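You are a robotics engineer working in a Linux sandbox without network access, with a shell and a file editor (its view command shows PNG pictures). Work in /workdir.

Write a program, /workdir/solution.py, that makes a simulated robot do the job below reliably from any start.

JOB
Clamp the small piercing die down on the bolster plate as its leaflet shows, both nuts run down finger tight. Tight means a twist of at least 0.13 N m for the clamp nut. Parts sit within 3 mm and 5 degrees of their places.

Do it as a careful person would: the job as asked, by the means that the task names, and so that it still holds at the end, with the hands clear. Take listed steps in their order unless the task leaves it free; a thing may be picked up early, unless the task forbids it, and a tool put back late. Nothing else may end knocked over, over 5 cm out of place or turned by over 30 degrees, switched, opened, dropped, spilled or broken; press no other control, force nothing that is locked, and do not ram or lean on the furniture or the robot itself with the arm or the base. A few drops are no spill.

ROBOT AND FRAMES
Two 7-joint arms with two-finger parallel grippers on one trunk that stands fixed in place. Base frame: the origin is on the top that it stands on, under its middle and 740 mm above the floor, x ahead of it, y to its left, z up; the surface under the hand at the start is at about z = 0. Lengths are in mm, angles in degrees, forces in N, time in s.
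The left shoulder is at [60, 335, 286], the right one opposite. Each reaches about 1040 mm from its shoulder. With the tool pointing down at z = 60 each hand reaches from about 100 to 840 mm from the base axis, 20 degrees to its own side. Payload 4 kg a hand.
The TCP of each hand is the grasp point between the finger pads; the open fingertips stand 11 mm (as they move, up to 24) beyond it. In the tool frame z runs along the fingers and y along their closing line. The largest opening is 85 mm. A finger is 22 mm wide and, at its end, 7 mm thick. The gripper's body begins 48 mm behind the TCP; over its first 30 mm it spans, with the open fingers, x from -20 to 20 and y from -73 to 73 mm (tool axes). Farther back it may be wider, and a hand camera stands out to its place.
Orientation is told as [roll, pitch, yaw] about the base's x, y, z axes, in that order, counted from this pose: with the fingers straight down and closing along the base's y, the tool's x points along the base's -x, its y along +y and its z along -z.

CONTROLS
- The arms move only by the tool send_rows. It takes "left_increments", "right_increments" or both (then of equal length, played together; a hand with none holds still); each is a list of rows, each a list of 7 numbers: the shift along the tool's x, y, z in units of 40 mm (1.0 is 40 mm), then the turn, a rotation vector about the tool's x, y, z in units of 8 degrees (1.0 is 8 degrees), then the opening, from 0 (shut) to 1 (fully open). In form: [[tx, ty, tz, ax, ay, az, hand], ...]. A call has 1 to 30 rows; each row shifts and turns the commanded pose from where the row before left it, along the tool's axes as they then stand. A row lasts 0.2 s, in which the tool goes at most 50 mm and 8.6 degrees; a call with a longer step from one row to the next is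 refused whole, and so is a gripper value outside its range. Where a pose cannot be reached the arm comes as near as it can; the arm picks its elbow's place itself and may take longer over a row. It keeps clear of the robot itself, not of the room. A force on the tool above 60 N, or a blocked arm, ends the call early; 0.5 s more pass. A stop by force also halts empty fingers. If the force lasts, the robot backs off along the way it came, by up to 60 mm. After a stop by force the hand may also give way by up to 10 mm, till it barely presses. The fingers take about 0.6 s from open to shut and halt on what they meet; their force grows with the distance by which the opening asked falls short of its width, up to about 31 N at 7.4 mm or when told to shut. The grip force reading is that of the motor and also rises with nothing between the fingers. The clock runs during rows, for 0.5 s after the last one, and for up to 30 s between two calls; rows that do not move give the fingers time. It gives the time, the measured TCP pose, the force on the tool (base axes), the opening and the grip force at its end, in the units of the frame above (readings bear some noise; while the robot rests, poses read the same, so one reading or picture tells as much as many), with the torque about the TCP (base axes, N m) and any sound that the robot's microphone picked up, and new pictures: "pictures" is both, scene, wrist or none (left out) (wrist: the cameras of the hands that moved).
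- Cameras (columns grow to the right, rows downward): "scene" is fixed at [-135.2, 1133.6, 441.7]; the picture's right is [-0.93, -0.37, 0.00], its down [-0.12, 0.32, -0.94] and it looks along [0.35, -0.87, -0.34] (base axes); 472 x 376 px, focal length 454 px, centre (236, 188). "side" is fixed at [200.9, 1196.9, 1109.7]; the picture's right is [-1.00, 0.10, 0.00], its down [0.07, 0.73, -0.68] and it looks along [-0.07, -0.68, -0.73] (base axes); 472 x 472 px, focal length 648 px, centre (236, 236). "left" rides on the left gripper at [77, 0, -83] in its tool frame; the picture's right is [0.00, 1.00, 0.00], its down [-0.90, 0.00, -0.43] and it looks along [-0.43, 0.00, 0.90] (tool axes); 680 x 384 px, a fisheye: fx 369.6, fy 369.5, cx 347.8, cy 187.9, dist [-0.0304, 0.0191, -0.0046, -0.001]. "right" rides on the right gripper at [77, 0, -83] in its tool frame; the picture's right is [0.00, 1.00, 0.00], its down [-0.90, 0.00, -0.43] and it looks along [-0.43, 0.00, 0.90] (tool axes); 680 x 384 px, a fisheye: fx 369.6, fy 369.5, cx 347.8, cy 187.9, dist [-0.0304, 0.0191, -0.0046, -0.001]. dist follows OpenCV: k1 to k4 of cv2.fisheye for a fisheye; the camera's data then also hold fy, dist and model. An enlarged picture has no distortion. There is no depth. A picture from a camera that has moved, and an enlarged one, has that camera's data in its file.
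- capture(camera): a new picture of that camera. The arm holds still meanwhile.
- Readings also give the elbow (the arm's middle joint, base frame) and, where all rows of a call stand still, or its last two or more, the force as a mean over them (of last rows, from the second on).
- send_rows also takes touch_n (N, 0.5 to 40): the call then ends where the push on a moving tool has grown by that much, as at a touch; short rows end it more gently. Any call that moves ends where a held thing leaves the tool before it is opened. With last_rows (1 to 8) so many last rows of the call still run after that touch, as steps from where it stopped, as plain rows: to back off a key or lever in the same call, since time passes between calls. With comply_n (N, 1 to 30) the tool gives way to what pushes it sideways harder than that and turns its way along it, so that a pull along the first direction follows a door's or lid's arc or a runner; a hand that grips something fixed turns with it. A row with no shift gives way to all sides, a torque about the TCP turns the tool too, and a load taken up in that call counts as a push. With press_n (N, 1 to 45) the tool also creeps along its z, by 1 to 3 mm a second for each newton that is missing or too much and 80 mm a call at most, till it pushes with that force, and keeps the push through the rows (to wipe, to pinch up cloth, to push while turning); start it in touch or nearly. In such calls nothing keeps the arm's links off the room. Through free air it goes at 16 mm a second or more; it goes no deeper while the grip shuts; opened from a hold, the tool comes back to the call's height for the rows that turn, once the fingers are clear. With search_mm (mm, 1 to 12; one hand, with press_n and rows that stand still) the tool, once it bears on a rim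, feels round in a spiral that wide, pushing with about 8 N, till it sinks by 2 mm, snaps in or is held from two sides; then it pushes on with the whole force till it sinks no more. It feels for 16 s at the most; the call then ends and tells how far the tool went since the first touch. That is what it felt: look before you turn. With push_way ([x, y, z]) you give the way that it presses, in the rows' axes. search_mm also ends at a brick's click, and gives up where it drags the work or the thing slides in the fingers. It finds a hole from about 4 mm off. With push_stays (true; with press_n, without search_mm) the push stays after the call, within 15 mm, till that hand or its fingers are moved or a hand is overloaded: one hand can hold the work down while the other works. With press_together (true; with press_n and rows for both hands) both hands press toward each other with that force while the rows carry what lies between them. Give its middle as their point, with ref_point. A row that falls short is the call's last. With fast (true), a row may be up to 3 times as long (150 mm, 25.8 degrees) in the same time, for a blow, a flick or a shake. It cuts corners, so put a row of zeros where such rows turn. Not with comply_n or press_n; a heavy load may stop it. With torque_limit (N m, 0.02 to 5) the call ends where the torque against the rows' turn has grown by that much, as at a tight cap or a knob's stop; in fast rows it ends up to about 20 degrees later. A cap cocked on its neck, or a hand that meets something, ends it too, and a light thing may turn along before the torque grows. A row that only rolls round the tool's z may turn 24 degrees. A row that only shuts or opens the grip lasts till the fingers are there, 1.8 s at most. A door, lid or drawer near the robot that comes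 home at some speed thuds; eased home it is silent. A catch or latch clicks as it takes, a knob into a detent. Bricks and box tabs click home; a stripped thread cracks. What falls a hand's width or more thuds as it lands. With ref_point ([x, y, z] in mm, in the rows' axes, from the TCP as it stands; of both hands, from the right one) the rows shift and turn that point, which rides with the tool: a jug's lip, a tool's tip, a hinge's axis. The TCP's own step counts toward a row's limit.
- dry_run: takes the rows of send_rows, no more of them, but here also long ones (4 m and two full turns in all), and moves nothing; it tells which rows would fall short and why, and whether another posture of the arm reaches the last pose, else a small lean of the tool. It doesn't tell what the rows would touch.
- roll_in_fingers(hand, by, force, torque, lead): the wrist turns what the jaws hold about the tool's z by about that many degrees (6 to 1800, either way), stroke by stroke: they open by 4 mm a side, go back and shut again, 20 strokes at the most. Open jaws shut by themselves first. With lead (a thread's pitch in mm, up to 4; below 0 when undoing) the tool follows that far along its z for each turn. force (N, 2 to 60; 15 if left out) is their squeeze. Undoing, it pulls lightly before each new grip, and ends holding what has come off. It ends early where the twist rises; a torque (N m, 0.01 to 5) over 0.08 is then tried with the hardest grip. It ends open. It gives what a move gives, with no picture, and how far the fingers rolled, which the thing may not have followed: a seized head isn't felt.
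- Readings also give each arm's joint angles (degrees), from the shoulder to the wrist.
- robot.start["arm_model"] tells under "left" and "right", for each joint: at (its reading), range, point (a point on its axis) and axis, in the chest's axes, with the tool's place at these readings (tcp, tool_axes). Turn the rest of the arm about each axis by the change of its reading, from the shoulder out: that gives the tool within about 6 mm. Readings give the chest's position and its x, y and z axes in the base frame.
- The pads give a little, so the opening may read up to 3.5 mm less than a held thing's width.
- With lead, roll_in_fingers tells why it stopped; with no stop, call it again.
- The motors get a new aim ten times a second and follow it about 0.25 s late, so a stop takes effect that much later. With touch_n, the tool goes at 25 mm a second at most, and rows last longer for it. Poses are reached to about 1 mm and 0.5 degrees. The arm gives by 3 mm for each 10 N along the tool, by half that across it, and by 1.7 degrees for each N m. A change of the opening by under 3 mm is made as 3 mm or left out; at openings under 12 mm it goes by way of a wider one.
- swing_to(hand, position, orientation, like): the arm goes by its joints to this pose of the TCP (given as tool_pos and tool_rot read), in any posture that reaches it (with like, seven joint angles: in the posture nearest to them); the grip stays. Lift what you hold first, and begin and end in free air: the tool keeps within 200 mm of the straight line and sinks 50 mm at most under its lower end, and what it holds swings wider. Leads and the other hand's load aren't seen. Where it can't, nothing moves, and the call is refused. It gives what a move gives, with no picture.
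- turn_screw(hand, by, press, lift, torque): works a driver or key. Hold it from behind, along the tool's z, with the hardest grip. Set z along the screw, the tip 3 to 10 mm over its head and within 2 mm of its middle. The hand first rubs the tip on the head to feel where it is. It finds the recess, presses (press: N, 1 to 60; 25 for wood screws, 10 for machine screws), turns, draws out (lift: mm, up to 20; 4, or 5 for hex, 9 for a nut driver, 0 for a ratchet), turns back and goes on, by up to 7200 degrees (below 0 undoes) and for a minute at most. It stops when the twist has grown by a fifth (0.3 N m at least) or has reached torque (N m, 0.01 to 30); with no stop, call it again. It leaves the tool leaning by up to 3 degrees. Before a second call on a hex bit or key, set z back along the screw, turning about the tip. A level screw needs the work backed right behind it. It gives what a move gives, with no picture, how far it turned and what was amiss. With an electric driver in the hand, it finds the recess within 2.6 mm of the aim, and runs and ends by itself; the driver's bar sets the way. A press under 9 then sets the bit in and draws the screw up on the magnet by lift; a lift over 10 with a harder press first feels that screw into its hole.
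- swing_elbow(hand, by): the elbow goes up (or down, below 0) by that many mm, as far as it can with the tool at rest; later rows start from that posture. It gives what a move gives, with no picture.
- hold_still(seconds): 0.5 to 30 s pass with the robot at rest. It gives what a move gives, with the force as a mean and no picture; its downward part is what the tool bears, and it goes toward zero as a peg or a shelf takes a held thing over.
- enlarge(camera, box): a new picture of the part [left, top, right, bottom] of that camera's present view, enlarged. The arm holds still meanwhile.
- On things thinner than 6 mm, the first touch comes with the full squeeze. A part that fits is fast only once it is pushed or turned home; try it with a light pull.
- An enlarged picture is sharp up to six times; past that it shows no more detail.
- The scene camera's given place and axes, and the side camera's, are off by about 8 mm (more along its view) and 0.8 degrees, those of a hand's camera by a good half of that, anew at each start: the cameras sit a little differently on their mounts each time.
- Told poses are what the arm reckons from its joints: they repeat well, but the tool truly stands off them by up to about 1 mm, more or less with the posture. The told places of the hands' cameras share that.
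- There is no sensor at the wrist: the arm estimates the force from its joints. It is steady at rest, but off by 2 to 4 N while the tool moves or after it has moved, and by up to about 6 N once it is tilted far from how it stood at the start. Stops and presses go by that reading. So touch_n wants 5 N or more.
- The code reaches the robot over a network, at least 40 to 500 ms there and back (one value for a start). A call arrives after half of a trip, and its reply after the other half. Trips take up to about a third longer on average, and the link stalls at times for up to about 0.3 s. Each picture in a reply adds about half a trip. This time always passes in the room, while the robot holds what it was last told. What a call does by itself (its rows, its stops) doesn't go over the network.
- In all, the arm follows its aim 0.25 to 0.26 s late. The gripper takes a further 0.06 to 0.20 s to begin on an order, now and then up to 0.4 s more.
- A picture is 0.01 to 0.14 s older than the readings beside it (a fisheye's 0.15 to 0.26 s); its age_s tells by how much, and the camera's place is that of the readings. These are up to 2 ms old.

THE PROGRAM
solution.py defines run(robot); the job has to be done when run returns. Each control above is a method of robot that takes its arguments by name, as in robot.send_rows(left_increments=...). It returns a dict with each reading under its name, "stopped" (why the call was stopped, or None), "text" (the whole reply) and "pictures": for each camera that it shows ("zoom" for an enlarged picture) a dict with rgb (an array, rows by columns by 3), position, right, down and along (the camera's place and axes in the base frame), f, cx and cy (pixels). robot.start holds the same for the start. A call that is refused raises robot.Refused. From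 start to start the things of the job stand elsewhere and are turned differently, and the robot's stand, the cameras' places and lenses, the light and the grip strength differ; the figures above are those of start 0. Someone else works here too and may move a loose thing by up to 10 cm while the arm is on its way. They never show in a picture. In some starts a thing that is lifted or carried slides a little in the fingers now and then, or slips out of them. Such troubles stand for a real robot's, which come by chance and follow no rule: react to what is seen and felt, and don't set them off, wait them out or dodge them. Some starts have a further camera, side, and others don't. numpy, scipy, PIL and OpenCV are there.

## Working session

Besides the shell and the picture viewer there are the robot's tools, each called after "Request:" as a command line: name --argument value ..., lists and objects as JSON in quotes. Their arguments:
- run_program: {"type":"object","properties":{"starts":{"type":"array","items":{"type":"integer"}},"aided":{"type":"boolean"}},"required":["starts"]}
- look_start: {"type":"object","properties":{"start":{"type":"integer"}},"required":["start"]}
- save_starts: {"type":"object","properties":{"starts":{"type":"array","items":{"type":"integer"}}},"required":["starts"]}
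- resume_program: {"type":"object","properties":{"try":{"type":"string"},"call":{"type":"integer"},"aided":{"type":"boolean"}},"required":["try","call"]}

Start 0 reads:
time_s: 0.0
left_tool_pos: [454.1, 536.1, 290.8]
left_tool_rot: [0.0, 0.0, 0.1]
left_force: [0.0, 0.0, 0.0]
left_ft_torque: [0.0, 0.0, 0.0]
left_width: 85.1
left_gripper_force: 0.0
left_joint angles: [-3.6, 21.2, 34.9, 86.5, -12.3, 76.1, -140.4]
left_elbow: [215.0, 346.0, 677.1]
right_tool_pos: [373.5, 42.4, 297.0]
right_tool_rot: [0.0, -0.1, 0.1]
right_force: [0.0, 0.0, 0.0]
right_ft_torque: [0.0, 0.0, 0.0]
right_width: 85.1
right_gripper_force: 0.1
right_joint angles: [52.5, 25.0, 4.4, 76.2, -1.9, 78.9, 131.9]
right_elbow: [172.9, -192.2, 667.1]
chest position: [-0.1, -0.1, 285.7]
chest axes: [[1.0, 0.0, 0.0], [0.0, 1.0, 0.0], [0.0, 0.0, 1.0]]
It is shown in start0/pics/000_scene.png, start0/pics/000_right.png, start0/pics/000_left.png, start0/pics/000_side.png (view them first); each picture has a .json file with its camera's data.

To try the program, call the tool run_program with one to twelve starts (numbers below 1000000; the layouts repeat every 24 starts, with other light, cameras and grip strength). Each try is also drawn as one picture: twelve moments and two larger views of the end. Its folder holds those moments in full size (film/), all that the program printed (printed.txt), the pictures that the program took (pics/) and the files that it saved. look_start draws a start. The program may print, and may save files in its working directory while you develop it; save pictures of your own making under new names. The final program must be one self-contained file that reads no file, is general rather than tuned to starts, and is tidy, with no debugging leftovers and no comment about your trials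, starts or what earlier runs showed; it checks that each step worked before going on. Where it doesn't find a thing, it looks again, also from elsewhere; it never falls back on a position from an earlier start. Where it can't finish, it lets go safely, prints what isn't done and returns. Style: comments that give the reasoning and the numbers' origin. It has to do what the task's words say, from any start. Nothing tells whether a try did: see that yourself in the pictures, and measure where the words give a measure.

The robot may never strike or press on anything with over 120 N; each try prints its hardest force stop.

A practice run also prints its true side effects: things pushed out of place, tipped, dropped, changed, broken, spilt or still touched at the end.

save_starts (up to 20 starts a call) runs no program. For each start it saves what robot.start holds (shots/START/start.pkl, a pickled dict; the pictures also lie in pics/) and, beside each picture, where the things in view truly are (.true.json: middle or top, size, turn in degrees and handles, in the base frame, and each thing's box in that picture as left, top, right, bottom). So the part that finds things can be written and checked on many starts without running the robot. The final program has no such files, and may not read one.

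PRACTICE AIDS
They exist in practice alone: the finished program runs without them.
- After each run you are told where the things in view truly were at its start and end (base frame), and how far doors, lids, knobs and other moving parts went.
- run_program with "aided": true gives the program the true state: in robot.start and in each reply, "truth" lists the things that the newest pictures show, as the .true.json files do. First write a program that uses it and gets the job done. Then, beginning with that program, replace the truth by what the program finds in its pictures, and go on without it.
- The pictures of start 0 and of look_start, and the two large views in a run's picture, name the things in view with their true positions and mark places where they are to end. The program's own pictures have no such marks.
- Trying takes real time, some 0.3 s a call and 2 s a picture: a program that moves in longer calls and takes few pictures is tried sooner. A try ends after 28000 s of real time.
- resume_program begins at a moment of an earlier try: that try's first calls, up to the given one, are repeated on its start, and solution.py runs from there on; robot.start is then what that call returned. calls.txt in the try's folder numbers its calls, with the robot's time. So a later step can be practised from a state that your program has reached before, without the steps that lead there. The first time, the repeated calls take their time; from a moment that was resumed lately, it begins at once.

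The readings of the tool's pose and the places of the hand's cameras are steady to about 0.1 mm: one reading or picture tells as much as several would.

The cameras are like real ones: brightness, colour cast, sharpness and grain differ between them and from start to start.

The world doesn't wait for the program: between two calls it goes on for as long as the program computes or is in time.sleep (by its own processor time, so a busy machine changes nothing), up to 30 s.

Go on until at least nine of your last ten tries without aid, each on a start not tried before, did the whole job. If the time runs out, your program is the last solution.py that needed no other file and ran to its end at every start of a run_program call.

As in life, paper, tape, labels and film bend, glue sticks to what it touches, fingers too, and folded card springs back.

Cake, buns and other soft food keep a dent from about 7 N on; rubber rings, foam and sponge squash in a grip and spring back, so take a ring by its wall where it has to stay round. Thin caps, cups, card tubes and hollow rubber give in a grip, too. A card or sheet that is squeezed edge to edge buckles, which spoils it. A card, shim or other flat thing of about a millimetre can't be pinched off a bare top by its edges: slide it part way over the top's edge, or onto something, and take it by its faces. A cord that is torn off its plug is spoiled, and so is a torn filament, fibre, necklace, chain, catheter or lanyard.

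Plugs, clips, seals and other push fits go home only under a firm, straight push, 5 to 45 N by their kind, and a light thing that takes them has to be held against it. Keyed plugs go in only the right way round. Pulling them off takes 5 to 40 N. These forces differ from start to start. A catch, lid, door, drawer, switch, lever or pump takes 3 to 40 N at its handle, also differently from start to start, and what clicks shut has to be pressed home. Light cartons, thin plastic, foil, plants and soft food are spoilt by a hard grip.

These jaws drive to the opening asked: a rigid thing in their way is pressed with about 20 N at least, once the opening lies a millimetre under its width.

```bash
cd /workdir; ls -laR . | head -60; for f in start0/pics/*.json; do echo $f; cat $f; echo; done; nproc; free -g; python3 -V
```

```text
.:
total 16
drwxr-xr-x  4 agent agent 4096 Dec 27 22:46 .
drwxr-xr-x 22 root  root  4096 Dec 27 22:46 ..
drwxr-xr-x  2 agent agent 4096 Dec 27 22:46 pics
drwxr-xr-x  3 agent agent 4096 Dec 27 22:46 start0

./pics:
total 8
drwxr-xr-x 2 agent agent 4096 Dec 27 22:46 .
drwxr-xr-x 4 agent agent 4096 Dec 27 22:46 ..

./start0:
total 12
drwxr-xr-x 3 agent agent 4096 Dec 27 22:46 .
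drwxr-xr-x 4 agent agent 4096 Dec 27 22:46 ..
drwxr-xr-x 2 agent agent 4096 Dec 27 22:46 pics

./start0/pics:
total 1320
drwxr-xr-x 2 agent agent   4096 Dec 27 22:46 .
drwxr-xr-x 3 agent agent   4096 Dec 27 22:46 ..
-rw-r--r-- 1 agent agent    267 Jan  1  1970 000_left.json
-rw-r--r-- 1 agent agent 312956 Jan  1  1970 000_left.png
-rw-r--r-- 1 agent agent    268 Jan  1  1970 000_right.json
-rw-r--r-- 1 agent agent 405124 Jan  1  1970 000_right.png
-rw-r--r-- 1 agent agent    197 Jan  1  1970 000_scene.json
-rw-r--r-- 1 agent agent 275276 Jan  1  1970 000_scene.png
-rw-r--r-- 1 agent agent    197 Jan  1  1970 000_side.json
-rw-r--r-- 1 agent agent 326728 Jan  1  1970 000_side.png
start0/pics/000_left.json
{"position": [377.6, 535.3, 374.8], "right": [-0.0015, 1.0, 0.0008], "down": [0.9021, 0.001, 0.4313], "along": [0.4313, 0.0014, -0.9021], "f": 369.6, "cx": 347.8, "cy": 187.9, "fy": 369.5, "dist": [-0.0304, 0.0191, -0.0046, -0.001], "model": "fisheye", "age_s": 0.25}
start0/pics/000_right.json
{"position": [298.3, 41.7, 380.7], "right": [-0.0008, 1.0, 0.0006], "down": [0.9021, 0.0004, 0.4315], "along": [0.4315, 0.0009, -0.9021], "f": 369.6, "cx": 347.8, "cy": 187.9, "fy": 369.5, "dist": [-0.0304, 0.0191, -0.0046, -0.001], "model": "fisheye", "age_s": 0.223}
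start0/pics/000_scene.json
{"position": [-135.2, 1133.6, 441.7], "right": [-0.9298, -0.3681, 0.0], "down": [-0.125, 0.3158, -0.9406], "along": [0.3462, -0.8745, -0.3396], "f": 453.9, "cx": 236.0, "cy": 188.0, "age_s": 0.075}
start0/pics/000_side.json
{"position": [200.9, 1196.9, 1109.7], "right": [-0.9953, 0.0964, 0.0], "down": [0.0703, 0.7263, -0.6837], "along": [-0.0659, -0.6806, -0.7297], "f": 648.4, "cx": 236.0, "cy": 236.0, "age_s": 0.099}
2
               total        used        free      shared  buff/cache   available
Mem:               3           0           3           0           0           3
Swap:              0           0           0
Python 3.13.15
```

View /workdir/start0/pics/000_scene.png

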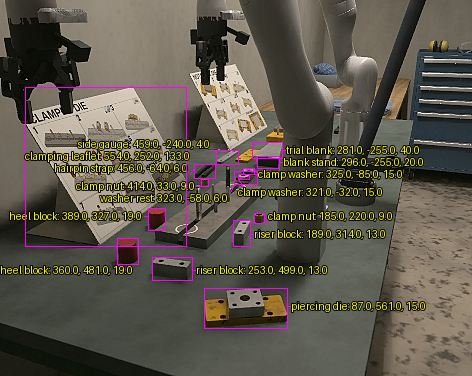

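View /workdir/start0/pics/000_right.png

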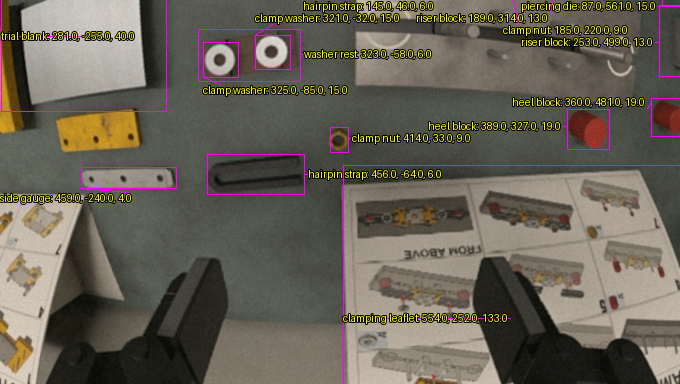

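View /workdir/start0/pics/000_left.png

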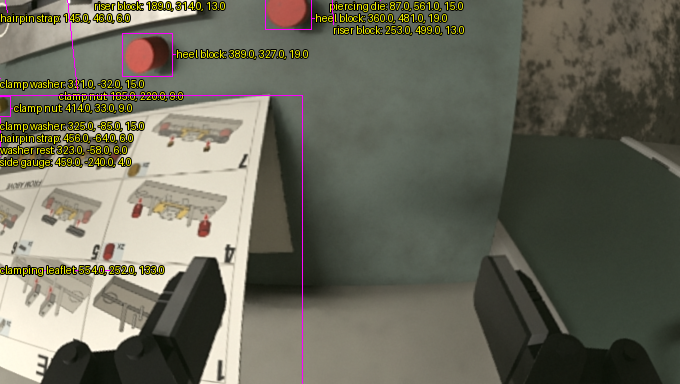

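View /workdir/start0/pics/000_side.png

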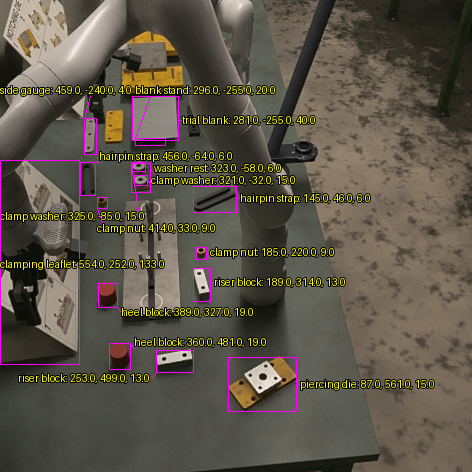

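Request:
save_starts --starts '[0,1,2,3,4,5,6,7,8,9,10,11]'

```text
shots/0: start.pkl, pics/000_scene.true.json, pics/000_right.true.json, pics/000_left.true.json, pics/000_side.true.json
shots/1: start.pkl, pics/000_scene.true.json, pics/000_right.true.json, pics/000_left.true.json, pics/000_side.true.json
shots/2: start.pkl, pics/000_scene.true.json, pics/000_right.true.json, pics/000_left.true.json, pics/000_side.true.json
shots/3: start.pkl, pics/000_scene.true.json, pics/000_right.true.json, pics/000_left.true.json, pics/000_side.true.json
shots/4: start.pkl, pics/000_scene.true.json, pics/000_right.true.json, pics/000_left.true.json, pics/000_side.true.json
shots/5: start.pkl, pics/000_scene.true.json, pics/000_right.true.json, pics/000_left.true.json, pics/000_side.true.json
shots/6: start.pkl, pics/000_scene.true.json, pics/000_right.true.json, pics/000_left.true.json, pics/000_side.true.json
shots/7: start.pkl, pics/000_scene.true.json, pics/000_right.true.json, pics/000_left.true.json, pics/000_side.true.json
shots/8: start.pkl, pics/000_scene.true.json, pics/000_right.true.json, pics/000_left.true.json, pics/000_side.true.json
shots/9: start.pkl, pics/000_scene.true.json, pics/000_right.true.json, pics/000_left.true.json, pics/000_side.true.json
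shots/10: start.pkl, pics/000_scene.true.json, pics/000_right.true.json, pics/000_left.true.json, pics/000_side.true.json
shots/11: start.pkl, pics/000_scene.true.json, pics/000_right.true.json, pics/000_left.true.json, pics/000_side.true.json
```

Request:
look_start --start 1

```text
time_s: 0.0
left_tool_pos: [419.8, 441.6, 366.4]
left_tool_rot: [0.0, 0.0, 0.0]
left_force: [0.0, 0.0, 0.0]
left_ft_torque: [0.0, 0.0, 0.0]
left_width: 85.3
left_gripper_force: 0.1
left_joint angles: [5.2, 8.7, 27.2, 86.8, -4.0, 85.5, -157.9]
left_elbow: [127.0, 330.1, 701.1]
right_tool_pos: [374.3, 31.8, 301.4]
right_tool_rot: [0.0, 0.0, 0.1]
right_force: [0.0, 0.0, 0.0]
right_ft_torque: [0.0, 0.0, 0.0]
right_width: 85.3
right_gripper_force: 0.1
right_joint angles: [48.6, 24.0, -0.4, 76.9, 0.1, 79.1, 131.1]
right_elbow: [177.0, -204.9, 669.9]
chest position: [-0.2, -0.0, 285.9]
chest axes: [[1.0, 0.0004, 0.0], [-0.0004, 1.0, 0.0], [0.0, 0.0, 1.0]]
pictures: runs/002_start1/pics/000_scene.png, runs/002_start1/pics/000_right.png, runs/002_start1/pics/000_left.png, runs/002_start1/pics/000_side.png
```

```bash
cd /workdir; cat shots/0/pics/000_side.true.json; echo; cat shots/0/pics/000_scene.true.json | head -c 1500; python3 -c "
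import pickle
d=pickle.load(open('shots/0/start.pkl','rb'))
for k,v in d.items():
    if k!='pictures': print(k,':',v)
for k,v in d['pictures'].items(): print(k,{a:(b if a!='rgb' else b.shape) for a,b in v.items()})
"; pip list 2>/dev/null
```

```text
{"time_s": 0.0, "things": [{"name": "piercing die", "centre": [87.0, 561.0, 15.0], "size": [124.0, 56.0, 29.0], "yaw": -152.0, "tilt": 0, "foot_top_z": [0.0, 29.0], "box": [228, 357, 296, 411]}, {"name": "riser block", "centre": [189.0, 314.0, 13.0], "size": [22.0, 68.0, 26.0], "yaw": 8.0, "tilt": 0, "foot_top_z": [0.0, 26.0], "box": [193, 268, 210, 301]}, {"name": "heel block", "centre": [360.0, 481.0, 19.0], "size": [36.0, 36.0, 38.0], "yaw": -98.0, "tilt": 0, "foot_top_z": [0.0, 38.0], "box": [109, 343, 130, 369]}, {"name": "hairpin strap", "centre": [145.0, 46.0, 6.0], "size": [110.0, 34.0, 12.0], "yaw": 27.0, "tilt": 0, "foot_top_z": [0.0, 12.0], "box": [193, 186, 236, 212]}, {"name": "clamp washer", "centre": [321.0, -32.0, 15.0], "size": [32.0, 32.0, 6.0], "yaw": -85.0, "tilt": 0, "foot_top_z": [12.0, 18.0], "box": [134, 175, 147, 185]}, {"name": "riser block", "centre": [253.0, 499.0, 13.0], "size": [22.0, 68.0, 26.0], "yaw": 97.0, "tilt": 0, "foot_top_z": [0.0, 26.0], "box": [156, 350, 193, 372]}, {"name": "heel block", "centre": [389.0, 327.0, 19.0], "size": [36.0, 36.0, 38.0], "yaw": 101.0, "tilt": 0, "foot_top_z": [0.0, 38.0], "box": [98, 283, 117, 307]}, {"name": "hairpin strap", "centre": [456.0, -64.0, 6.0], "size": [110.0, 34.0, 12.0], "yaw": -84.0, "tilt": 0, "foot_top_z": [0.0, 12.0], "box": [80, 162, 95, 195]}, {"name": "clamp washer", "centre": [325.0, -85.0, 15.0], "size": [32.0, 32.0, 6.0], "yaw": -85.0, "tilt": 0, "foot_top_z": [12.0, 18.0], "box": [132, 162, 145, 171]}, {"name": "clamp nut", "centre":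 [414.0, 33.0, 9.0], "size": [19.0, 22.0, 18.0], "yaw": -34.0, "tilt": 0, "foot_top_z": [0.0, 18.0], "box": [97, 197, 107, 208]}, {"name": "clamp nut", "centre": [185.0, 220.0, 9.0], "size": [19.0, 22.0, 18.0], "yaw": -13.0, "tilt": 0, "foot_top_z": [0.0, 18.0], "box": [196, 247, 206, 259]}, {"name": "washer rest", "centre": [323.0, -58.0, 6.0], "size": [100.0, 40.0, 12.0], "yaw": -85.0, "tilt": 0, "foot_top_z": [0.0, 12.0], "box": [131, 163, 150, 192]}, {"name": "clamping leaflet", "centre": [554.0, 252.0, 133.0], "size": [420.0, 193.0, 265.0], "yaw": -87.0, "tilt": 0, "foot_top_z": [0.0, 265.0], "box": [0, 160, 79, 364]}, {"name": "trial blank", "centre": [281.0, -255.0, 40.0], "size": [185.0, 120.0, 1.0], "yaw": -90.0, "tilt": 0, "foot_top_z": [40.0, 41.0], "box": [132, 96, 178, 140]}, {"name": "blank stand", "centre": [296.0, -255.0, 20.0], "size": [140.0, 80.0, 40.0], "yaw": -90.0, "tilt": 0, "foot_top_z": [0.0, 40.0], "box": [135, 138, 165, 145]}, {"name": "side gauge", "centre": [459.0, -240.0, 4.0], "size": [26.0, 148.0, 8.0], "yaw": 0.0, "tilt": 0, "foot_top_z": [0.0, 8.0], "box": [84, 118, 96, 154]}]}
{"time_s": 0.0, "things": [{"name": "piercing die", "centre": [87.0, 561.0, 15.0], "size": [124.0, 56.0, 29.0], "yaw": -152.0, "tilt": 0, "foot_top_z": [0.0, 29.0], "box": [204, 288, 287, 328]}, {"name": "riser block", "centre": [189.0, 314.0, 13.0], "size": [22.0, 68.0, 26.0], "yaw": 8.0, "tilt": 0, "foot_top_z": [0.0, 26.0], "box": [233, 220, 250, 246]}, {"name": "heel block", "centre": [360.0, 481.0, 19.0], "size": [36.0, 36.0, 38.0], "yaw": -98.0, "tilt": 0, "foot_top_z": [0.0, 38.0], "box": [117, 238, 138, 264]}, {"name": "hairpin strap", "centre": [145.0, 46.0, 6.0], "size": [110.0, 34.0, 12.0], "yaw": 27.0, "tilt": 0, "foot_top_z": [0.0, 12.0]}, {"name": "clamp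 washer", "centre": [321.0, -32.0, 15.0], "size": [32.0, 32.0, 6.0], "yaw": -85.0, "tilt": 0, "foot_top_z": [12.0, 18.0], "box": [238, 174, 249, 179]}, {"name": "riser block", "centre": [253.0, 499.0, 13.0], "size": [22.0, 68.0, 26.0], "yaw": 97.0, "tilt": 0, "foot_top_z": [0.0, 26.0], "box": [152, 257, 192, 280]}, {"name": "heel block", "centre": [389.0, 327.0, 19.0], "size": [36.0, 36.0, 38.0], "yaw": 101.0, "tilt": 0, "foot_top_z": [0.0, 38.0], "box": [148, 208, 165, 230]}, {"name": "hairpin strap", "centre": [456.0, -64.0, 6.0], "size": [110.0, 34.0, 12.0], "yaw": -84.0, "tilt": 0, "foot_top_z": [0.0, 12.0], "box": [194, 164, 215, 178]}, {"name": "clamp washer", "centre": [325.0, -85.0, 15.0], "size": [32.0, 32.0, 6.0], "yaw": -85.0, "tilt": 0, "foot_top_z": [12.0, 18.0], "box": [243, 168, 254, 174]}, {"name"stopped : None
text : time_s: 0.0
left_tool_pos: [454.1, 536.1, 290.8]
left_tool_rot: [0.0, 0.0, 0.1]
left_force: [0.0, 0.0, 0.0]
left_ft_torque: [0.0, 0.0, 0.0]
left_width: 85.1
left_gripper_force: 0.0
left_joint angles: [-3.6, 21.2, 34.9, 86.5, -12.3, 76.1, -140.4]
left_elbow: [215.0, 346.0, 677.1]
right_tool_pos: [373.5, 42.4, 297.0]
right_tool_rot: [0.0, -0.1, 0.1]
right_force: [0.0, 0.0, 0.0]
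right_ft_torque: [0.0, 0.0, 0.0]
right_width: 85.1
right_gripper_force: 0.1
right_joint angles: [52.5, 25.0, 4.4, 76.2, -1.9, 78.9, 131.9]
right_elbow: [172.9, -192.2, 667.1]
chest position: [-0.1, -0.1, 285.7]
chest axes: [[1.0, 0.0, 0.0], [0.0, 1.0, 0.0], [0.0, 0.0, 1.0]]
time_s : 0.0
left_tool_pos : [454.1, 536.1, 290.8]
left_tool_rot : [0.0, 0.0, 0.1]
left_force : [0.0, 0.0, 0.0]
left_ft_torque : [0.0, 0.0, 0.0]
left_width : 85.1
left_gripper_force : 0.0
left_joint angles : [-3.6, 21.2, 34.9, 86.5, -12.3, 76.1, -140.4]
left_elbow : [215.0, 346.0, 677.1]
right_tool_pos : [373.5, 42.4, 297.0]
right_tool_rot : [0.0, -0.1, 0.1]
right_force : [0.0, 0.0, 0.0]
right_ft_torque : [0.0, 0.0, 0.0]
right_width : 85.1
right_gripper_force : 0.1
right_joint angles : [52.5, 25.0, 4.4, 76.2, -1.9, 78.9, 131.9]
right_elbow : [172.9, -192.2, 667.1]
chest position : [-0.1, -0.1, 285.7]
chest axes : [[1.0, 0.0, 0.0], [0.0, 1.0, 0.0], [0.0, 0.0, 1.0]]
arm_model : {'left': {'at': [-3.6, 21.21, 34.95, 86.49, -12.33, 76.12, -140.4], 'range': [[-175.0, 175.0], [-126.0, 126.0], [-175.0, 175.0], [2.0, 145.0], [-175.0, 175.0], [-117.0, 117.0], [-175.0, 175.0]], 'point': [[60.0, 330.0, -128.3], [59.7, 335.4, 0.0], [135.2, 346.5, 196.2], [214.9, 346.3, 391.0], [374.4, 470.5, 339.9], [453.7, 536.1, 314.6], [453.9, 536.0, 147.1]], 'axis': [[0.0, 0.0, -1.0], [-0.0629, 0.998, 0.0], [0.361, 0.0227, 0.9323], [-0.5845, 0.7845, 0.2072], [0.7473, 0.62, -0.2389], [-0.6385, 0.7696, -0.0001], [0.0008, 0.0005, -1.0]], 'slides': [False, False, False, False, False, False, False], 'tcp': [454.0, 536.1, 5.1], 'tool_axes': [[-1.0, -0.0014, -0.0008], [-0.0014, 1.0, 0.0005], [0.0008, 0.0005, -1.0]]}, 'right': {'at': [52.51, 24.97, 4.42, 76.18, -1.88, 78.87, 131.93], 'range': [[-175.0, 175.0], [-126.0, 126.0], [-175.0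, 175.0], [2.0, 145.0], [-175.0, 175.0], [-117.0, 117.0], [-175.0, 175.0]], 'point': [[60.0, -330.0, -128.3], [64.3, -333.3, 0.0], [123.4, -266.7, 190.8], [172.7, -192.0, 381.3], [304.4, -35.5, 341.0], [373.7, 42.1, 320.7], [373.7, 42.2, 153.2]], 'axis': [[0.0, 0.0, 1.0], [-0.7934, 0.6087, 0.0], [-0.2569, -0.3349, -0.9066], [-0.7485, 0.6623, -0.0325], [-0.655, -0.7308, 0.1922], [-0.7447, 0.6674, -0.0004], [-0.0009, -0.0004, 1.0]], 'slides': [False, False, False, False, False, False, False], 'tcp': [373.8, 42.3, 11.2], 'tool_axes': [[-1.0, -0.0012, -0.0009], [-0.0012, 1.0, 0.0004], [0.0009, 0.0004, -1.0]]}}
scene {'position': array([-135.2, 1133.6,  441.7]), 'right': array([-0.9298, -0.3681,  0.    ]), 'down': array([-0.125 ,  0.3158, -0.9406]), 'along': array([ 0.3462, -0.8745, -0.3396]), 'f': 453.9, 'cx': 236.0, 'cy': 188.0, 'age_s': 0.075, 'rgb': (376, 472, 3)}
right {'position': array([298.3,  41.7, 380.7]), 'right': array([-8.e-04,  1.e+00,  6.e-04]), 'down': array([9.021e-01, 4.000e-04, 4.315e-01]), 'along': array([ 4.315e-01,  9.000e-04, -9.021e-01]), 'f': 369.6, 'cx': 347.8, 'cy': 187.9, 'fy': 369.5, 'dist': array([-0.0304,  0.0191, -0.0046, -0.001 ]), 'model': 'fisheye', 'age_s': 0.223, 'rgb': (384, 680, 3)}
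left {'position': array([377.6, 535.3, 374.8]), 'right': array([-1.5e-03,  1.0e+00,  8.0e-04]), 'down': array([0.9021, 0.001 , 0.4313]), 'along': array([ 0.4313,  0.0014, -0.9021]), 'f': 369.6, 'cx': 347.8, 'cy': 187.9, 'fy': 369.5, 'dist': array([-0.0304,  0.0191, -0.0046, -0.001 ]), 'model': 'fisheye', 'age_s': 0.25, 'rgb': (384, 680, 3)}
side {'position': array([ 200.9, 1196.9, 1109.7]), 'right': array([-0.9953,  0.0964,  0.    ]), 'down': array([ 0.0703,  0.7263, -0.6837]), 'along': array([-0.0659, -0.6806, -0.7297]), 'f': 648.4, 'cx': 236.0, 'cy': 236.0, 'age_s': 0.099, 'rgb': (472, 472, 3)}
```

View /workdir/runs/002_start1/pics/000_side.png

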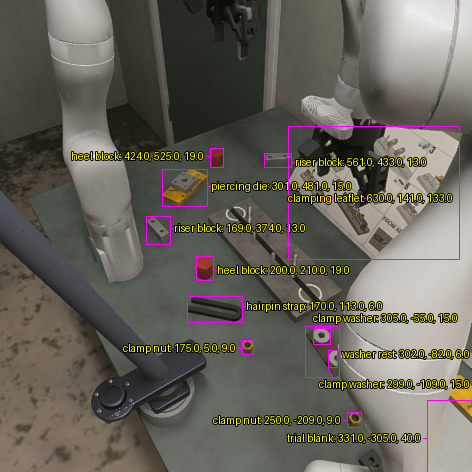

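View /workdir/runs/002_start1/pics/000_scene.png

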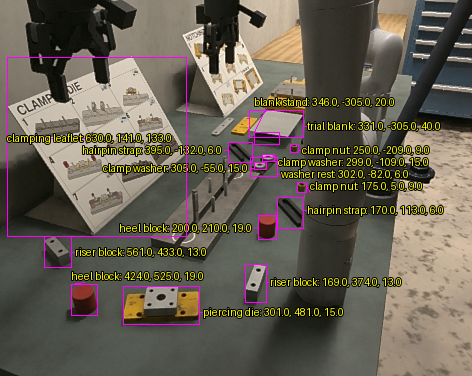

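Request:
save_starts --starts '[12,13,14,15,16,17,18,19,20,21,22,23]'

```text
shots/12: start.pkl, pics/000_scene.true.json, pics/000_right.true.json, pics/000_left.true.json, pics/000_side.true.json
shots/13: start.pkl, pics/000_scene.true.json, pics/000_right.true.json, pics/000_left.true.json, pics/000_side.true.json
shots/14: start.pkl, pics/000_scene.true.json, pics/000_right.true.json, pics/000_left.true.json, pics/000_side.true.json
shots/15: start.pkl, pics/000_scene.true.json, pics/000_right.true.json, pics/000_left.true.json, pics/000_side.true.json
shots/16: start.pkl, pics/000_scene.true.json, pics/000_right.true.json, pics/000_left.true.json, pics/000_side.true.json
shots/17: start.pkl, pics/000_scene.true.json, pics/000_right.true.json, pics/000_left.true.json, pics/000_side.true.json
shots/18: start.pkl, pics/000_scene.true.json, pics/000_right.true.json, pics/000_left.true.json, pics/000_side.true.json
shots/19: start.pkl, pics/000_scene.true.json, pics/000_right.true.json, pics/000_left.true.json, pics/000_side.true.json
shots/20: start.pkl, pics/000_scene.true.json, pics/000_right.true.json, pics/000_left.true.json, pics/000_side.true.json
shots/21: start.pkl, pics/000_scene.true.json, pics/000_right.true.json, pics/000_left.true.json, pics/000_side.true.json
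shots/22: start.pkl, pics/000_scene.true.json, pics/000_right.true.json, pics/000_left.true.json, pics/000_side.true.json
shots/23: start.pkl, pics/000_scene.true.json, pics/000_right.true.json, pics/000_left.true.json, pics/000_side.true.json
```

```bash
cd /workdir; cat > solution.py <<'EOF'
import numpy as np
def run(robot):
    r = robot.enlarge(camera="scene", box=[0,70,200,250])
    print(r["text"])
    print({k:(v if k!='rgb' else v.shape) for k,v in r["pictures"]["zoom"].items()})
    r = robot.enlarge(camera="right", box=[340,160,680,384])
    print({k:(v if k!='rgb' else v.shape) for k,v in r["pictures"]["zoom"].items()})
    r = robot.enlarge(camera="scene", box=[140,150,280,260])
    print(dir(robot))
EOF
```

```text
(no output)
```

Request:
run_program --starts '[0]' --aided true

```text
start 0: the program ran to its end; ended at 1 s after 3 calls; force stops 0; side effects: none; picture: runs/004_start0/film.png
truly, at the start (base frame, mm): piercing die middle [87.0, 561.0, 15.0], turned -152.0 degrees; riser block middle [189.0, 314.0, 13.0], turned 8.0 degrees; heel block middle [360.0, 481.0, 19.0], turned -98.0 degrees; hairpin strap middle [145.0, 46.0, 6.0], turned 27.0 degrees; clamp washer middle [321.0, -32.0, 15.0], turned -85.0 degrees; riser block middle [253.0, 499.0, 13.0], turned 97.0 degrees; heel block middle [389.0, 327.0, 19.0], turned 101.0 degrees; hairpin strap middle [456.0, -64.0, 6.0], turned -84.0 degrees; clamp washer middle [325.0, -85.0, 15.0], turned -85.0 degrees; clamp nut middle [414.0, 33.0, 9.0], turned -34.0 degrees; clamp nut middle [185.0, 220.0, 9.0], turned -13.0 degrees; washer rest middle [323.0, -58.0, 6.0], turned -85.0 degrees; clamping leaflet middle [554.0, 252.0, 133.0], turned -87.0 degrees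; trial blank middle [281.0, -255.0, 40.0], turned -90.0 degrees; blank stand middle [296.0, -255.0, 20.0], turned -90.0 degrees; side gauge middle [459.0, -240.0, 4.0], turned 0.0 degrees
truly, at the end (base frame, mm): piercing die middle [87.0, 561.0, 15.0], turned -152.0 degrees; riser block middle [189.0, 314.0, 13.0], turned 8.0 degrees; heel block middle [360.0, 481.0, 19.0], turned -98.0 degrees; hairpin strap middle [145.0, 46.0, 6.0], turned 27.0 degrees; clamp washer middle [321.0, -32.0, 15.0], turned -85.0 degrees; riser block middle [253.0, 499.0, 13.0], turned 97.0 degrees; heel block middle [389.0, 327.0, 19.0], turned 101.0 degrees; hairpin strap middle [456.0, -64.0, 6.0], turned -84.0 degrees; clamp washer middle [325.0, -85.0, 15.0], turned -85.0 degrees; clamp nut middle [414.0, 33.0, 9.0], turned -34.0 degrees; clamp nut middle [185.0, 220.0, 9.0], turned -13.0 degrees; washer rest middle [323.0, -58.0, 6.0], turned -85.0 degrees; clamping leaflet middle [554.0, 252.0, 133.0], turned -87.0 degrees; trial blank middle [281.0, -255.0, 40.0], turned -90.0 degrees; blank stand middle [296.0, -255.0, 20.0], turned -90.0 degrees; side gauge middle [459.0, -240.0, 4.0], turned 0.0 degrees
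2.09 times; it has an f, cx and cy of its own
{'position': array([-135.2, 1133.6,  441.7]), 'right': array([-0.9298, -0.3681,  0.    ]), 'down': array([-0.125 ,  0.3158, -0.9406]), 'along': array([ 0.3462, -0.8745, -0.3396]), 'f': 948.2, 'cx': 493.0, 'cy': 246.5, 'age_s': 0.094, 'rgb': (376, 472, 3)}
{'position': array([298.2,  41.8, 380.7]), 'right': array([-1.2e-03,  1.0e+00,  9.0e-04]), 'down': array([9.021e-01, 7.000e-04, 4.315e-01]), 'along': array([ 0.4315,  0.0014, -0.9021]), 'f': 432.6, 'cx': 10.1, 'cy': 165.7, 'age_s': 0.199, 'rgb': (680, 680, 3)}
['Refused', '__class__', '__delattr__', '__dict__', '__dir__', '__doc__', '__eq__', '__firstlineno__', '__format__', '__ge__', '__getattr__', '__getattribute__', '__getstate__', '__gt__', '__hash__', '__init__', '__init_subclass__', '__le__', '__lt__', '__module__', '__ne__', '__new__', '__reduce__', '__reduce_ex__', '__repr__', '__setattr__', '__sizeof__', '__static_attributes__', '__str__', '__subclasshook__', '__weakref__', '_answer', '_n', 'start']
```

```bash
cd /workdir; ls -R runs/004_start0; cat runs/004_start0/calls.txt; cat runs/004_start0/printed.txt
```

```text
runs/004_start0:
calls.txt
film
film.png
pics
printed.txt
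solution.py

runs/004_start0/film:
00_0s.png
01_0s.png
02_0s.png
03_0s.png
04_0s.png
05_0s.png
06_1s.png
07_1s.png
08_1s.png
09_1s.png
10_1s.png
11_1s.png

runs/004_start0/pics:
000_left.json
000_left.png
000_right.json
000_right.png
000_scene.json
000_scene.png
000_side.json
000_side.png
001_zoom.json
001_zoom.png
002_zoom.json
002_zoom.png
003_zoom.json
003_zoom.png
1 0.1 s enlarge
2 0.3 s enlarge
3 0.5 s enlarge
2.09 times; it has an f, cx and cy of its own
{'position': array([-135.2, 1133.6,  441.7]), 'right': array([-0.9298, -0.3681,  0.    ]), 'down': array([-0.125 ,  0.3158, -0.9406]), 'along': array([ 0.3462, -0.8745, -0.3396]), 'f': 948.2, 'cx': 493.0, 'cy': 246.5, 'age_s': 0.094, 'rgb': (376, 472, 3)}
{'position': array([298.2,  41.8, 380.7]), 'right': array([-1.2e-03,  1.0e+00,  9.0e-04]), 'down': array([9.021e-01, 7.000e-04, 4.315e-01]), 'along': array([ 0.4315,  0.0014, -0.9021]), 'f': 432.6, 'cx': 10.1, 'cy': 165.7, 'age_s': 0.199, 'rgb': (680, 680, 3)}
['Refused', '__class__', '__delattr__', '__dict__', '__dir__', '__doc__', '__eq__', '__firstlineno__', '__format__', '__ge__', '__getattr__', '__getattribute__', '__getstate__', '__gt__', '__hash__', '__init__', '__init_subclass__', '__le__', '__lt__', '__module__', '__ne__', '__new__', '__reduce__', '__reduce_ex__', '__repr__', '__setattr__', '__sizeof__', '__static_attributes__', '__str__', '__subclasshook__', '__weakref__', '_answer', '_n', 'start']
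```

View /workdir/runs/004_start0/film.png

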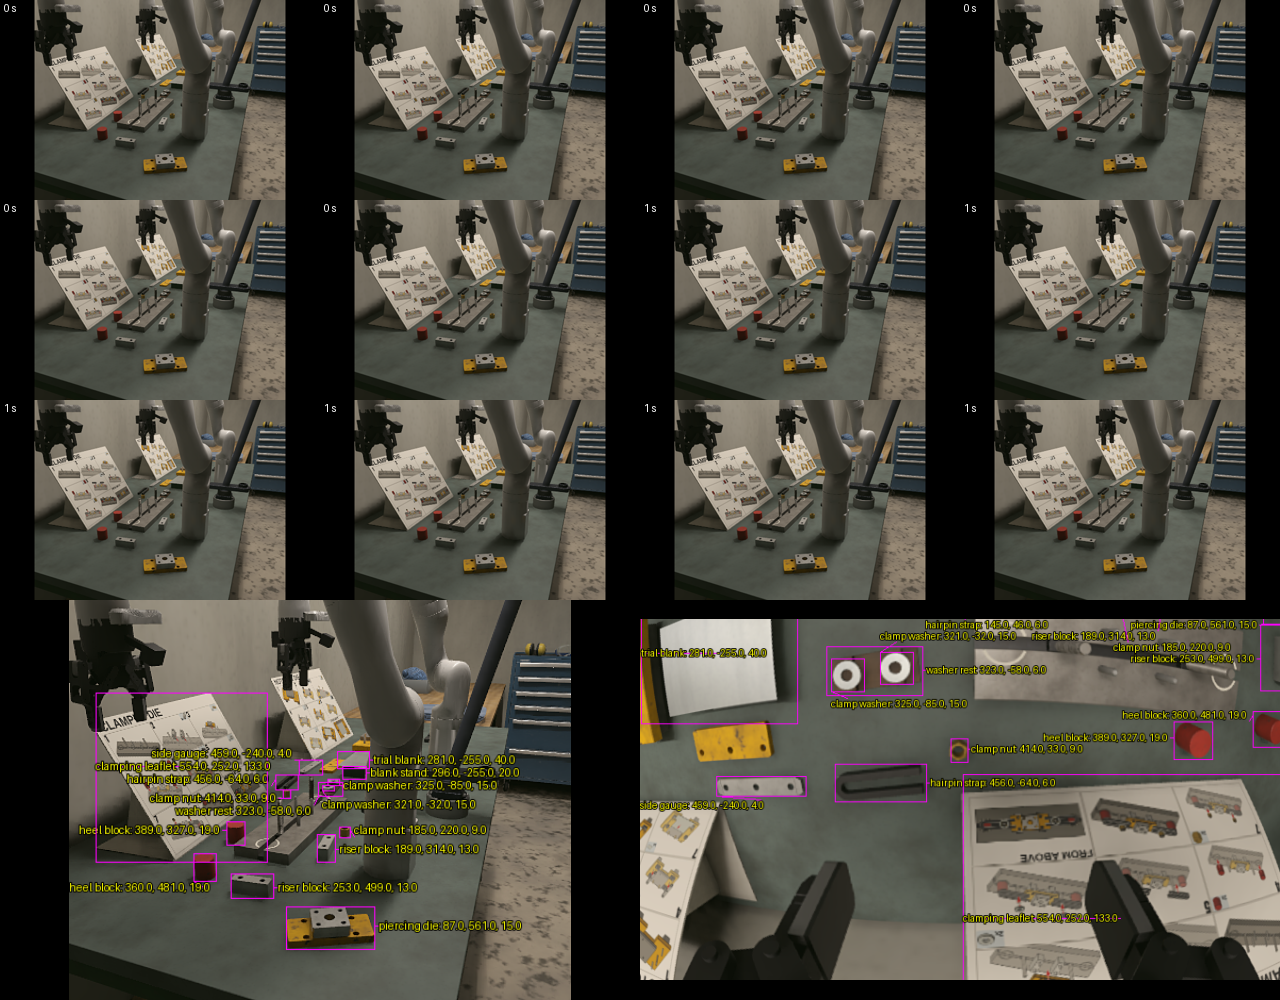

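View /workdir/runs/004_start0/pics/002_zoom.png

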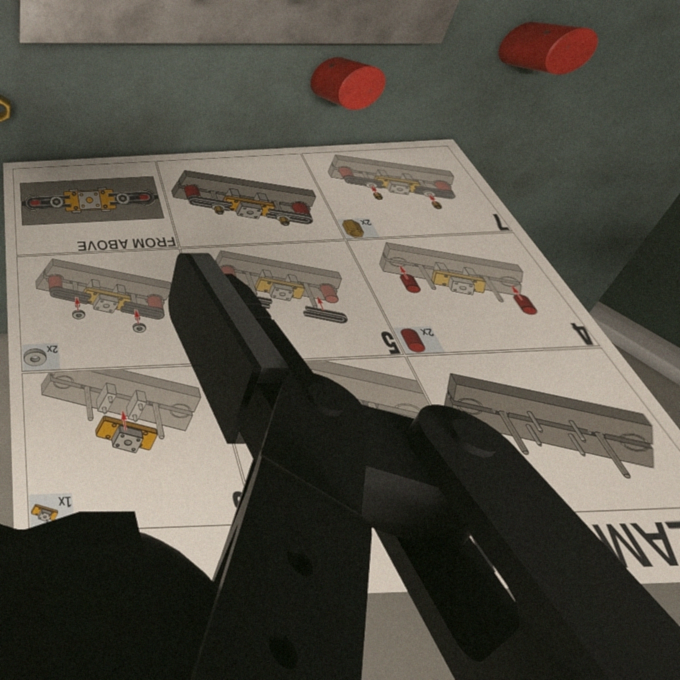

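```bash
cd /workdir; python3 -c "
import json,glob
for s in range(24):
    th={}
    for f in glob.glob(f'shots/{s}/pics/*.true.json'):
        for t in json.load(open(f))['things']:
            th[(t['name'],tuple(t['centre']))]=t
    import pickle
    d=pickle.load(open(f'shots/{s}/start.pkl','rb'))
    print(s, d['left_tool_pos'], d['right_tool_pos'], d['chest position'], {k:(v['position'].round().tolist()) for k,v in d['pictures'].items() if k in ('scene','side')})
    print('   ', '; '.join(f\"{k[0]} {int(k[1][0])},{int(k[1][1])},{int(k[1][2])} {int(t['yaw'])}\" for k,t in sorted(th.items())))
"
```

```text
0 [454.1, 536.1, 290.8] [373.5, 42.4, 297.0] [-0.1, -0.1, 285.7] {'scene': [-135.0, 1134.0, 442.0], 'side': [201.0, 1197.0, 1110.0]}
    blank stand 296,-255,20 -90; clamp nut 185,220,9 -13; clamp nut 414,33,9 -34; clamp washer 321,-32,15 -85; clamp washer 325,-85,15 -85; clamping leaflet 554,252,133 -87; hairpin strap 145,46,6 27; hairpin strap 456,-64,6 -84; heel block 360,481,19 -98; heel block 389,327,19 101; piercing die 87,561,15 -152; riser block 189,314,13 8; riser block 253,499,13 97; side gauge 459,-240,4 0; trial blank 281,-255,40 -90; washer rest 323,-58,6 -85
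1 [419.8, 441.6, 366.4] [374.3, 31.8, 301.4] [-0.2, -0.0, 285.9] {'scene': [1.0, 923.0, 558.0], 'side': [-90.0, -367.0, 807.0]}
    blank stand 346,-305,20 -90; clamp nut 175,5,9 171; clamp nut 250,-209,9 -128; clamp washer 299,-109,15 -97; clamp washer 305,-55,15 -97; clamping leaflet 630,141,133 -91; hairpin strap 170,113,6 -47; hairpin strap 395,-132,6 -45; heel block 200,210,19 -97; heel block 424,525,19 154; piercing die 301,481,15 -155; riser block 169,374,13 5; riser block 561,433,13 -116; trial blank 331,-305,40 -90; washer rest 302,-82,6 -97
2 [353.4, 518.3, 369.8] [375.7, 18.5, 302.5] [-0.0, -0.1, 285.9] {'scene': [-88.0, -20.0, 1104.0], 'side': [-470.0, -581.0, 1024.0]}
    blank stand 296,-305,20 -90; clamp nut 169,78,9 -69; clamp nut 217,198,9 132; clamp washer 305,-100,15 -117; clamp washer 330,-52,15 -117; clamping leaflet 562,170,133 -89; hairpin strap 118,-51,6 99; hairpin strap 476,-129,6 170; heel block 44,210,19 -19; heel block 583,489,19 1; piercing die 232,516,15 102; riser block 142,171,13 -85; riser block 394,168,13 -80; side gauge 459,-290,4 0; trial blank 281,-305,40 -90; washer rest 317,-76,6 -117
3 [390.5, 378.0, 299.6] [373.2, -44.4, 294.1] [-0.1, -0.0, 285.8] {'scene': [382.0, -685.0, 510.0], 'side': [-72.0, 987.0, 666.0]}
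    blank stand 346,-305,20 -90; clamp nut 223,-184,9 -147; clamp nut 492,44,9 -82; clamp washer 390,-95,15 -95; clamp washer 394,-41,15 -95; clamping leaflet 556,304,133 -85; die insert 226,-285,7 90; hairpin strap 187,0,6 90; hairpin strap 546,-54,6 120; heel block 190,211,19 152; heel block 317,587,19 147; piercing die 121,133,15 0; riser block 242,515,13 29; riser block 387,438,13 -154; trial blank 331,-305,40 -90; washer rest 392,-68,6 -95
4 [428.9, 457.3, 378.9] [369.5, 72.5, 359.2] [0.0, 0.0, 285.8] {'scene': [-106.0, 979.0, 455.0], 'side': [-344.0, 1508.0, 1006.0]}Traceback (most recent call last):
  File "<string>", line 11, in <module>
    print('   ', '; '.join(f"{k[0]} {int(k[1][0])},{int(k[1][1])},{int(k[1][2])} {int(t['yaw'])}" for k,t in sorted(th.items())))
                 ~~~~~~~~~^^^^^^^^^^^^^^^^^^^^^^^^^^^^^^^^^^^^^^^^^^^^^^^^^^^^^^^^^^^^^^^^^^^^^^^^^^^^^^^^^^^^^^^^^^^^^^^^^^^^^^
  File "<string>", line 11, in <genexpr>
    print('   ', '; '.join(f"{k[0]} {int(k[1][0])},{int(k[1][1])},{int(k[1][2])} {int(t['yaw'])}" for k,t in sorted(th.items())))
                                                                                      ~^^^^^^^
KeyError: 'yaw'
```

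```bash
cd /workdir; cat > lay.py <<'EOF'
import json,glob,pickle
def things(s):
    th={}
    for f in glob.glob(f'shots/{s}/pics/*.true.json'):
        for t in json.load(open(f))['things']:
            th[(t['name'],tuple(t['centre']))]=t
    return [th[k] for k in sorted(th)]
if __name__=="__main__":
  names={}
  for s in range(24):
    d=pickle.load(open(f'shots/{s}/start.pkl','rb'))
    print(s, d['left_tool_pos'], d['right_tool_pos'], {k:(v['position'].round().tolist()) for k,v in d['pictures'].items() if k in ('scene','side')})
    out=[]
    for t in things(s):
        names.setdefault(t['name'],set()).add(tuple(t['size']))
        if t['name'] in ('blank stand','trial blank','side gauge','die insert'): continue
        out.append(f"{t['name'].split()[-1][:4] if 'block' not in t['name'] else t['name'][:4]} {int(t['centre'][0])},{int(t['centre'][1])} {t.get('yaw')}")
    print('    ','; '.join(out))
  print(names)
EOF
python3 lay.py
```

```text
0 [454.1, 536.1, 290.8] [373.5, 42.4, 297.0] {'scene': [-135.0, 1134.0, 442.0], 'side': [201.0, 1197.0, 1110.0]}
     nut 185,220 -13.0; nut 414,33 -34.0; wash 321,-32 -85.0; wash 325,-85 -85.0; leaf 554,252 -87.0; stra 145,46 27.0; stra 456,-64 -84.0; heel 360,481 -98.0; heel 389,327 101.0; die 87,561 -152.0; rise 189,314 8.0; rise 253,499 97.0; rest 323,-58 -85.0
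1 [419.8, 441.6, 366.4] [374.3, 31.8, 301.4] {'scene': [1.0, 923.0, 558.0], 'side': [-90.0, -367.0, 807.0]}
     nut 175,5 171.0; nut 250,-209 -128.0; wash 299,-109 -97.0; wash 305,-55 -97.0; leaf 630,141 -91.0; stra 170,113 -47.0; stra 395,-132 -45.0; heel 200,210 -97.0; heel 424,525 154.0; die 301,481 -155.0; rise 169,374 5.0; rise 561,433 -116.0; rest 302,-82 -97.0
2 [353.4, 518.3, 369.8] [375.7, 18.5, 302.5] {'scene': [-88.0, -20.0, 1104.0], 'side': [-470.0, -581.0, 1024.0]}
     nut 169,78 -69.0; nut 217,198 132.0; wash 305,-100 -117.0; wash 330,-52 -117.0; leaf 562,170 -89.0; stra 118,-51 99.0; stra 476,-129 170.0; heel 44,210 -19.0; heel 583,489 1.0; die 232,516 102.0; rise 142,171 -85.0; rise 394,168 -80.0; rest 317,-76 -117.0
3 [390.5, 378.0, 299.6] [373.2, -44.4, 294.1] {'scene': [382.0, -685.0, 510.0], 'side': [-72.0, 987.0, 666.0]}
     nut 223,-184 -147.0; nut 492,44 -82.0; wash 390,-95 -95.0; wash 394,-41 -95.0; leaf 556,304 -85.0; stra 187,0 90.0; stra 546,-54 120.0; heel 190,211 152.0; heel 317,587 147.0; die 121,133 0.0; rise 242,515 29.0; rise 387,438 -154.0; rest 392,-68 -95.0
4 [428.9, 457.3, 378.9] [369.5, 72.5, 359.2] {'scene': [-106.0, 979.0, 455.0], 'side': [-344.0, 1508.0, 1006.0]}Traceback (most recent call last):
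  File "/workdir/lay.py", line 15, in <module>
    names.setdefault(t['name'],set()).add(tuple(t['size']))
                                                ~^^^^^^^^
KeyError: 'size'
```

```bash
cd /workdir; python3 -c "
import pickle,numpy as np,cv2
from PIL import Image
for g in range(2):
    W=Image.new('RGB',(472*4,376*3))
    for i in range(12):
        s=g*12+i
        d=pickle.load(open(f'shots/{s}/start.pkl','rb'))
        im=d['pictures']['scene']['rgb'].copy()
        print(s,im.shape,d['pictures']['scene']['f'],d['pictures']['left']['rgb'].shape,d['pictures']['left']['f'],d['pictures']['left']['cx'],d['pictures']['left']['cy'],d['pictures']['left'].get('dist'), d['pictures']['right']['f'], list(d['pictures']))
        cv2.putText(im,str(s),(5,25),0,0.8,(255,255,0),2)
        W.paste(Image.fromarray(im),((i%4)*472,(i//4)*376))
    W.save(f'pics/scenes{g}.png')
"
```

```text
0 (376, 472, 3) 453.9 (384, 680, 3) 369.6 347.8 187.9 [-0.0304  0.0191 -0.0046 -0.001 ] 369.6 ['scene', 'right', 'left', 'side']
1 (376, 472, 3) 431.5 (384, 680, 3) 369.6 347.8 187.9 [-0.0304  0.0191 -0.0046 -0.001 ] 369.6 ['scene', 'right', 'left', 'side']
2 (376, 472, 3) 396.2 (384, 680, 3) 369.6 347.8 187.9 [-0.0304  0.0191 -0.0046 -0.001 ] 369.6 ['scene', 'right', 'left', 'side']
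3 (376, 472, 3) 497.6 (384, 680, 3) 369.6 347.8 187.9 [-0.0304  0.0191 -0.0046 -0.001 ] 369.6 ['scene', 'right', 'left', 'side']
4 (376, 472, 3) 440.8 (384, 680, 3) 369.6 347.8 187.9 [-0.0304  0.0191 -0.0046 -0.001 ] 369.6 ['scene', 'right', 'left', 'side']
5 (376, 472, 3) 516.5 (384, 680, 3) 369.6 347.8 187.9 [-0.0304  0.0191 -0.0046 -0.001 ] 369.6 ['scene', 'right', 'left', 'side']
6 (376, 472, 3) 424.9 (384, 680, 3) 369.6 347.8 187.9 [-0.0304  0.0191 -0.0046 -0.001 ] 369.6 ['scene', 'right', 'left', 'side']
7 (376, 472, 3) 516.5 (384, 680, 3) 369.6 347.8 187.9 [-0.0304  0.0191 -0.0046 -0.001 ] 369.6 ['scene', 'right', 'left', 'side']
8 (376, 472, 3) 467.2 (384, 680, 3) 369.6 347.8 187.9 [-0.0304  0.0191 -0.0046 -0.001 ] 369.6 ['scene', 'right', 'left', 'side']
9 (376, 472, 3) 426.7 (384, 680, 3) 369.6 347.8 187.9 [-0.0304  0.0191 -0.0046 -0.001 ] 369.6 ['scene', 'right', 'left', 'side']
10 (376, 472, 3) 434.5 (384, 680, 3) 369.6 347.8 187.9 [-0.0304  0.0191 -0.0046 -0.001 ] 369.6 ['scene', 'right', 'left', 'side']
11 (376, 472, 3) 451.9 (384, 680, 3) 369.6 347.8 187.9 [-0.0304  0.0191 -0.0046 -0.001 ] 369.6 ['scene', 'right', 'left', 'side']
12 (376, 472, 3) 499.9 (384, 680, 3) 369.6 347.8 187.9 [-0.0304  0.0191 -0.0046 -0.001 ] 369.6 ['scene', 'right', 'left', 'side']
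13 (376, 472, 3) 516.5 (384, 680, 3) 369.6 347.8 187.9 [-0.0304  0.0191 -0.0046 -0.001 ] 369.6 ['scene', 'right', 'left', 'side']
14 (376, 472, 3) 396.2 (384, 680, 3) 369.6 347.8 187.9 [-0.0304  0.0191 -0.0046 -0.001 ] 369.6 ['scene', 'right', 'left', 'side']
15 (376, 472, 3) 424.2 (384, 680, 3) 369.6 347.8 187.9 [-0.0304  0.0191 -0.0046 -0.001 ] 369.6 ['scene', 'right', 'left', 'side']
16 (376, 472, 3) 516.5 (384, 680, 3) 369.6 347.8 187.9 [-0.0304  0.0191 -0.0046 -0.001 ] 369.6 ['scene', 'right', 'left', 'side']
17 (376, 472, 3) 424.0 (384, 680, 3) 369.6 347.8 187.9 [-0.0304  0.0191 -0.0046 -0.001 ] 369.6 ['scene', 'right', 'left', 'side']
18 (376, 472, 3) 516.5 (384, 680, 3) 369.6 347.8 187.9 [-0.0304  0.0191 -0.0046 -0.001 ] 369.6 ['scene', 'right', 'left', 'side']
19 (376, 472, 3) 483.0 (384, 680, 3) 369.6 347.8 187.9 [-0.0304  0.0191 -0.0046 -0.001 ] 369.6 ['scene', 'right', 'left', 'side']
20 (376, 472, 3) 488.2 (384, 680, 3) 369.6 347.8 187.9 [-0.0304  0.0191 -0.0046 -0.001 ] 369.6 ['scene', 'right', 'left', 'side']
21 (376, 472, 3) 469.5 (384, 680, 3) 369.6 347.8 187.9 [-0.0304  0.0191 -0.0046 -0.001 ] 369.6 ['scene', 'right', 'left', 'side']
22 (376, 472, 3) 441.1 (384, 680, 3) 369.6 347.8 187.9 [-0.0304  0.0191 -0.0046 -0.001 ] 369.6 ['scene', 'right', 'left', 'side']
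23 (376, 472, 3) 516.5 (384, 680, 3) 369.6 347.8 187.9 [-0.0304  0.0191 -0.0046 -0.001 ] 369.6 ['scene', 'right', 'left', 'side']
```

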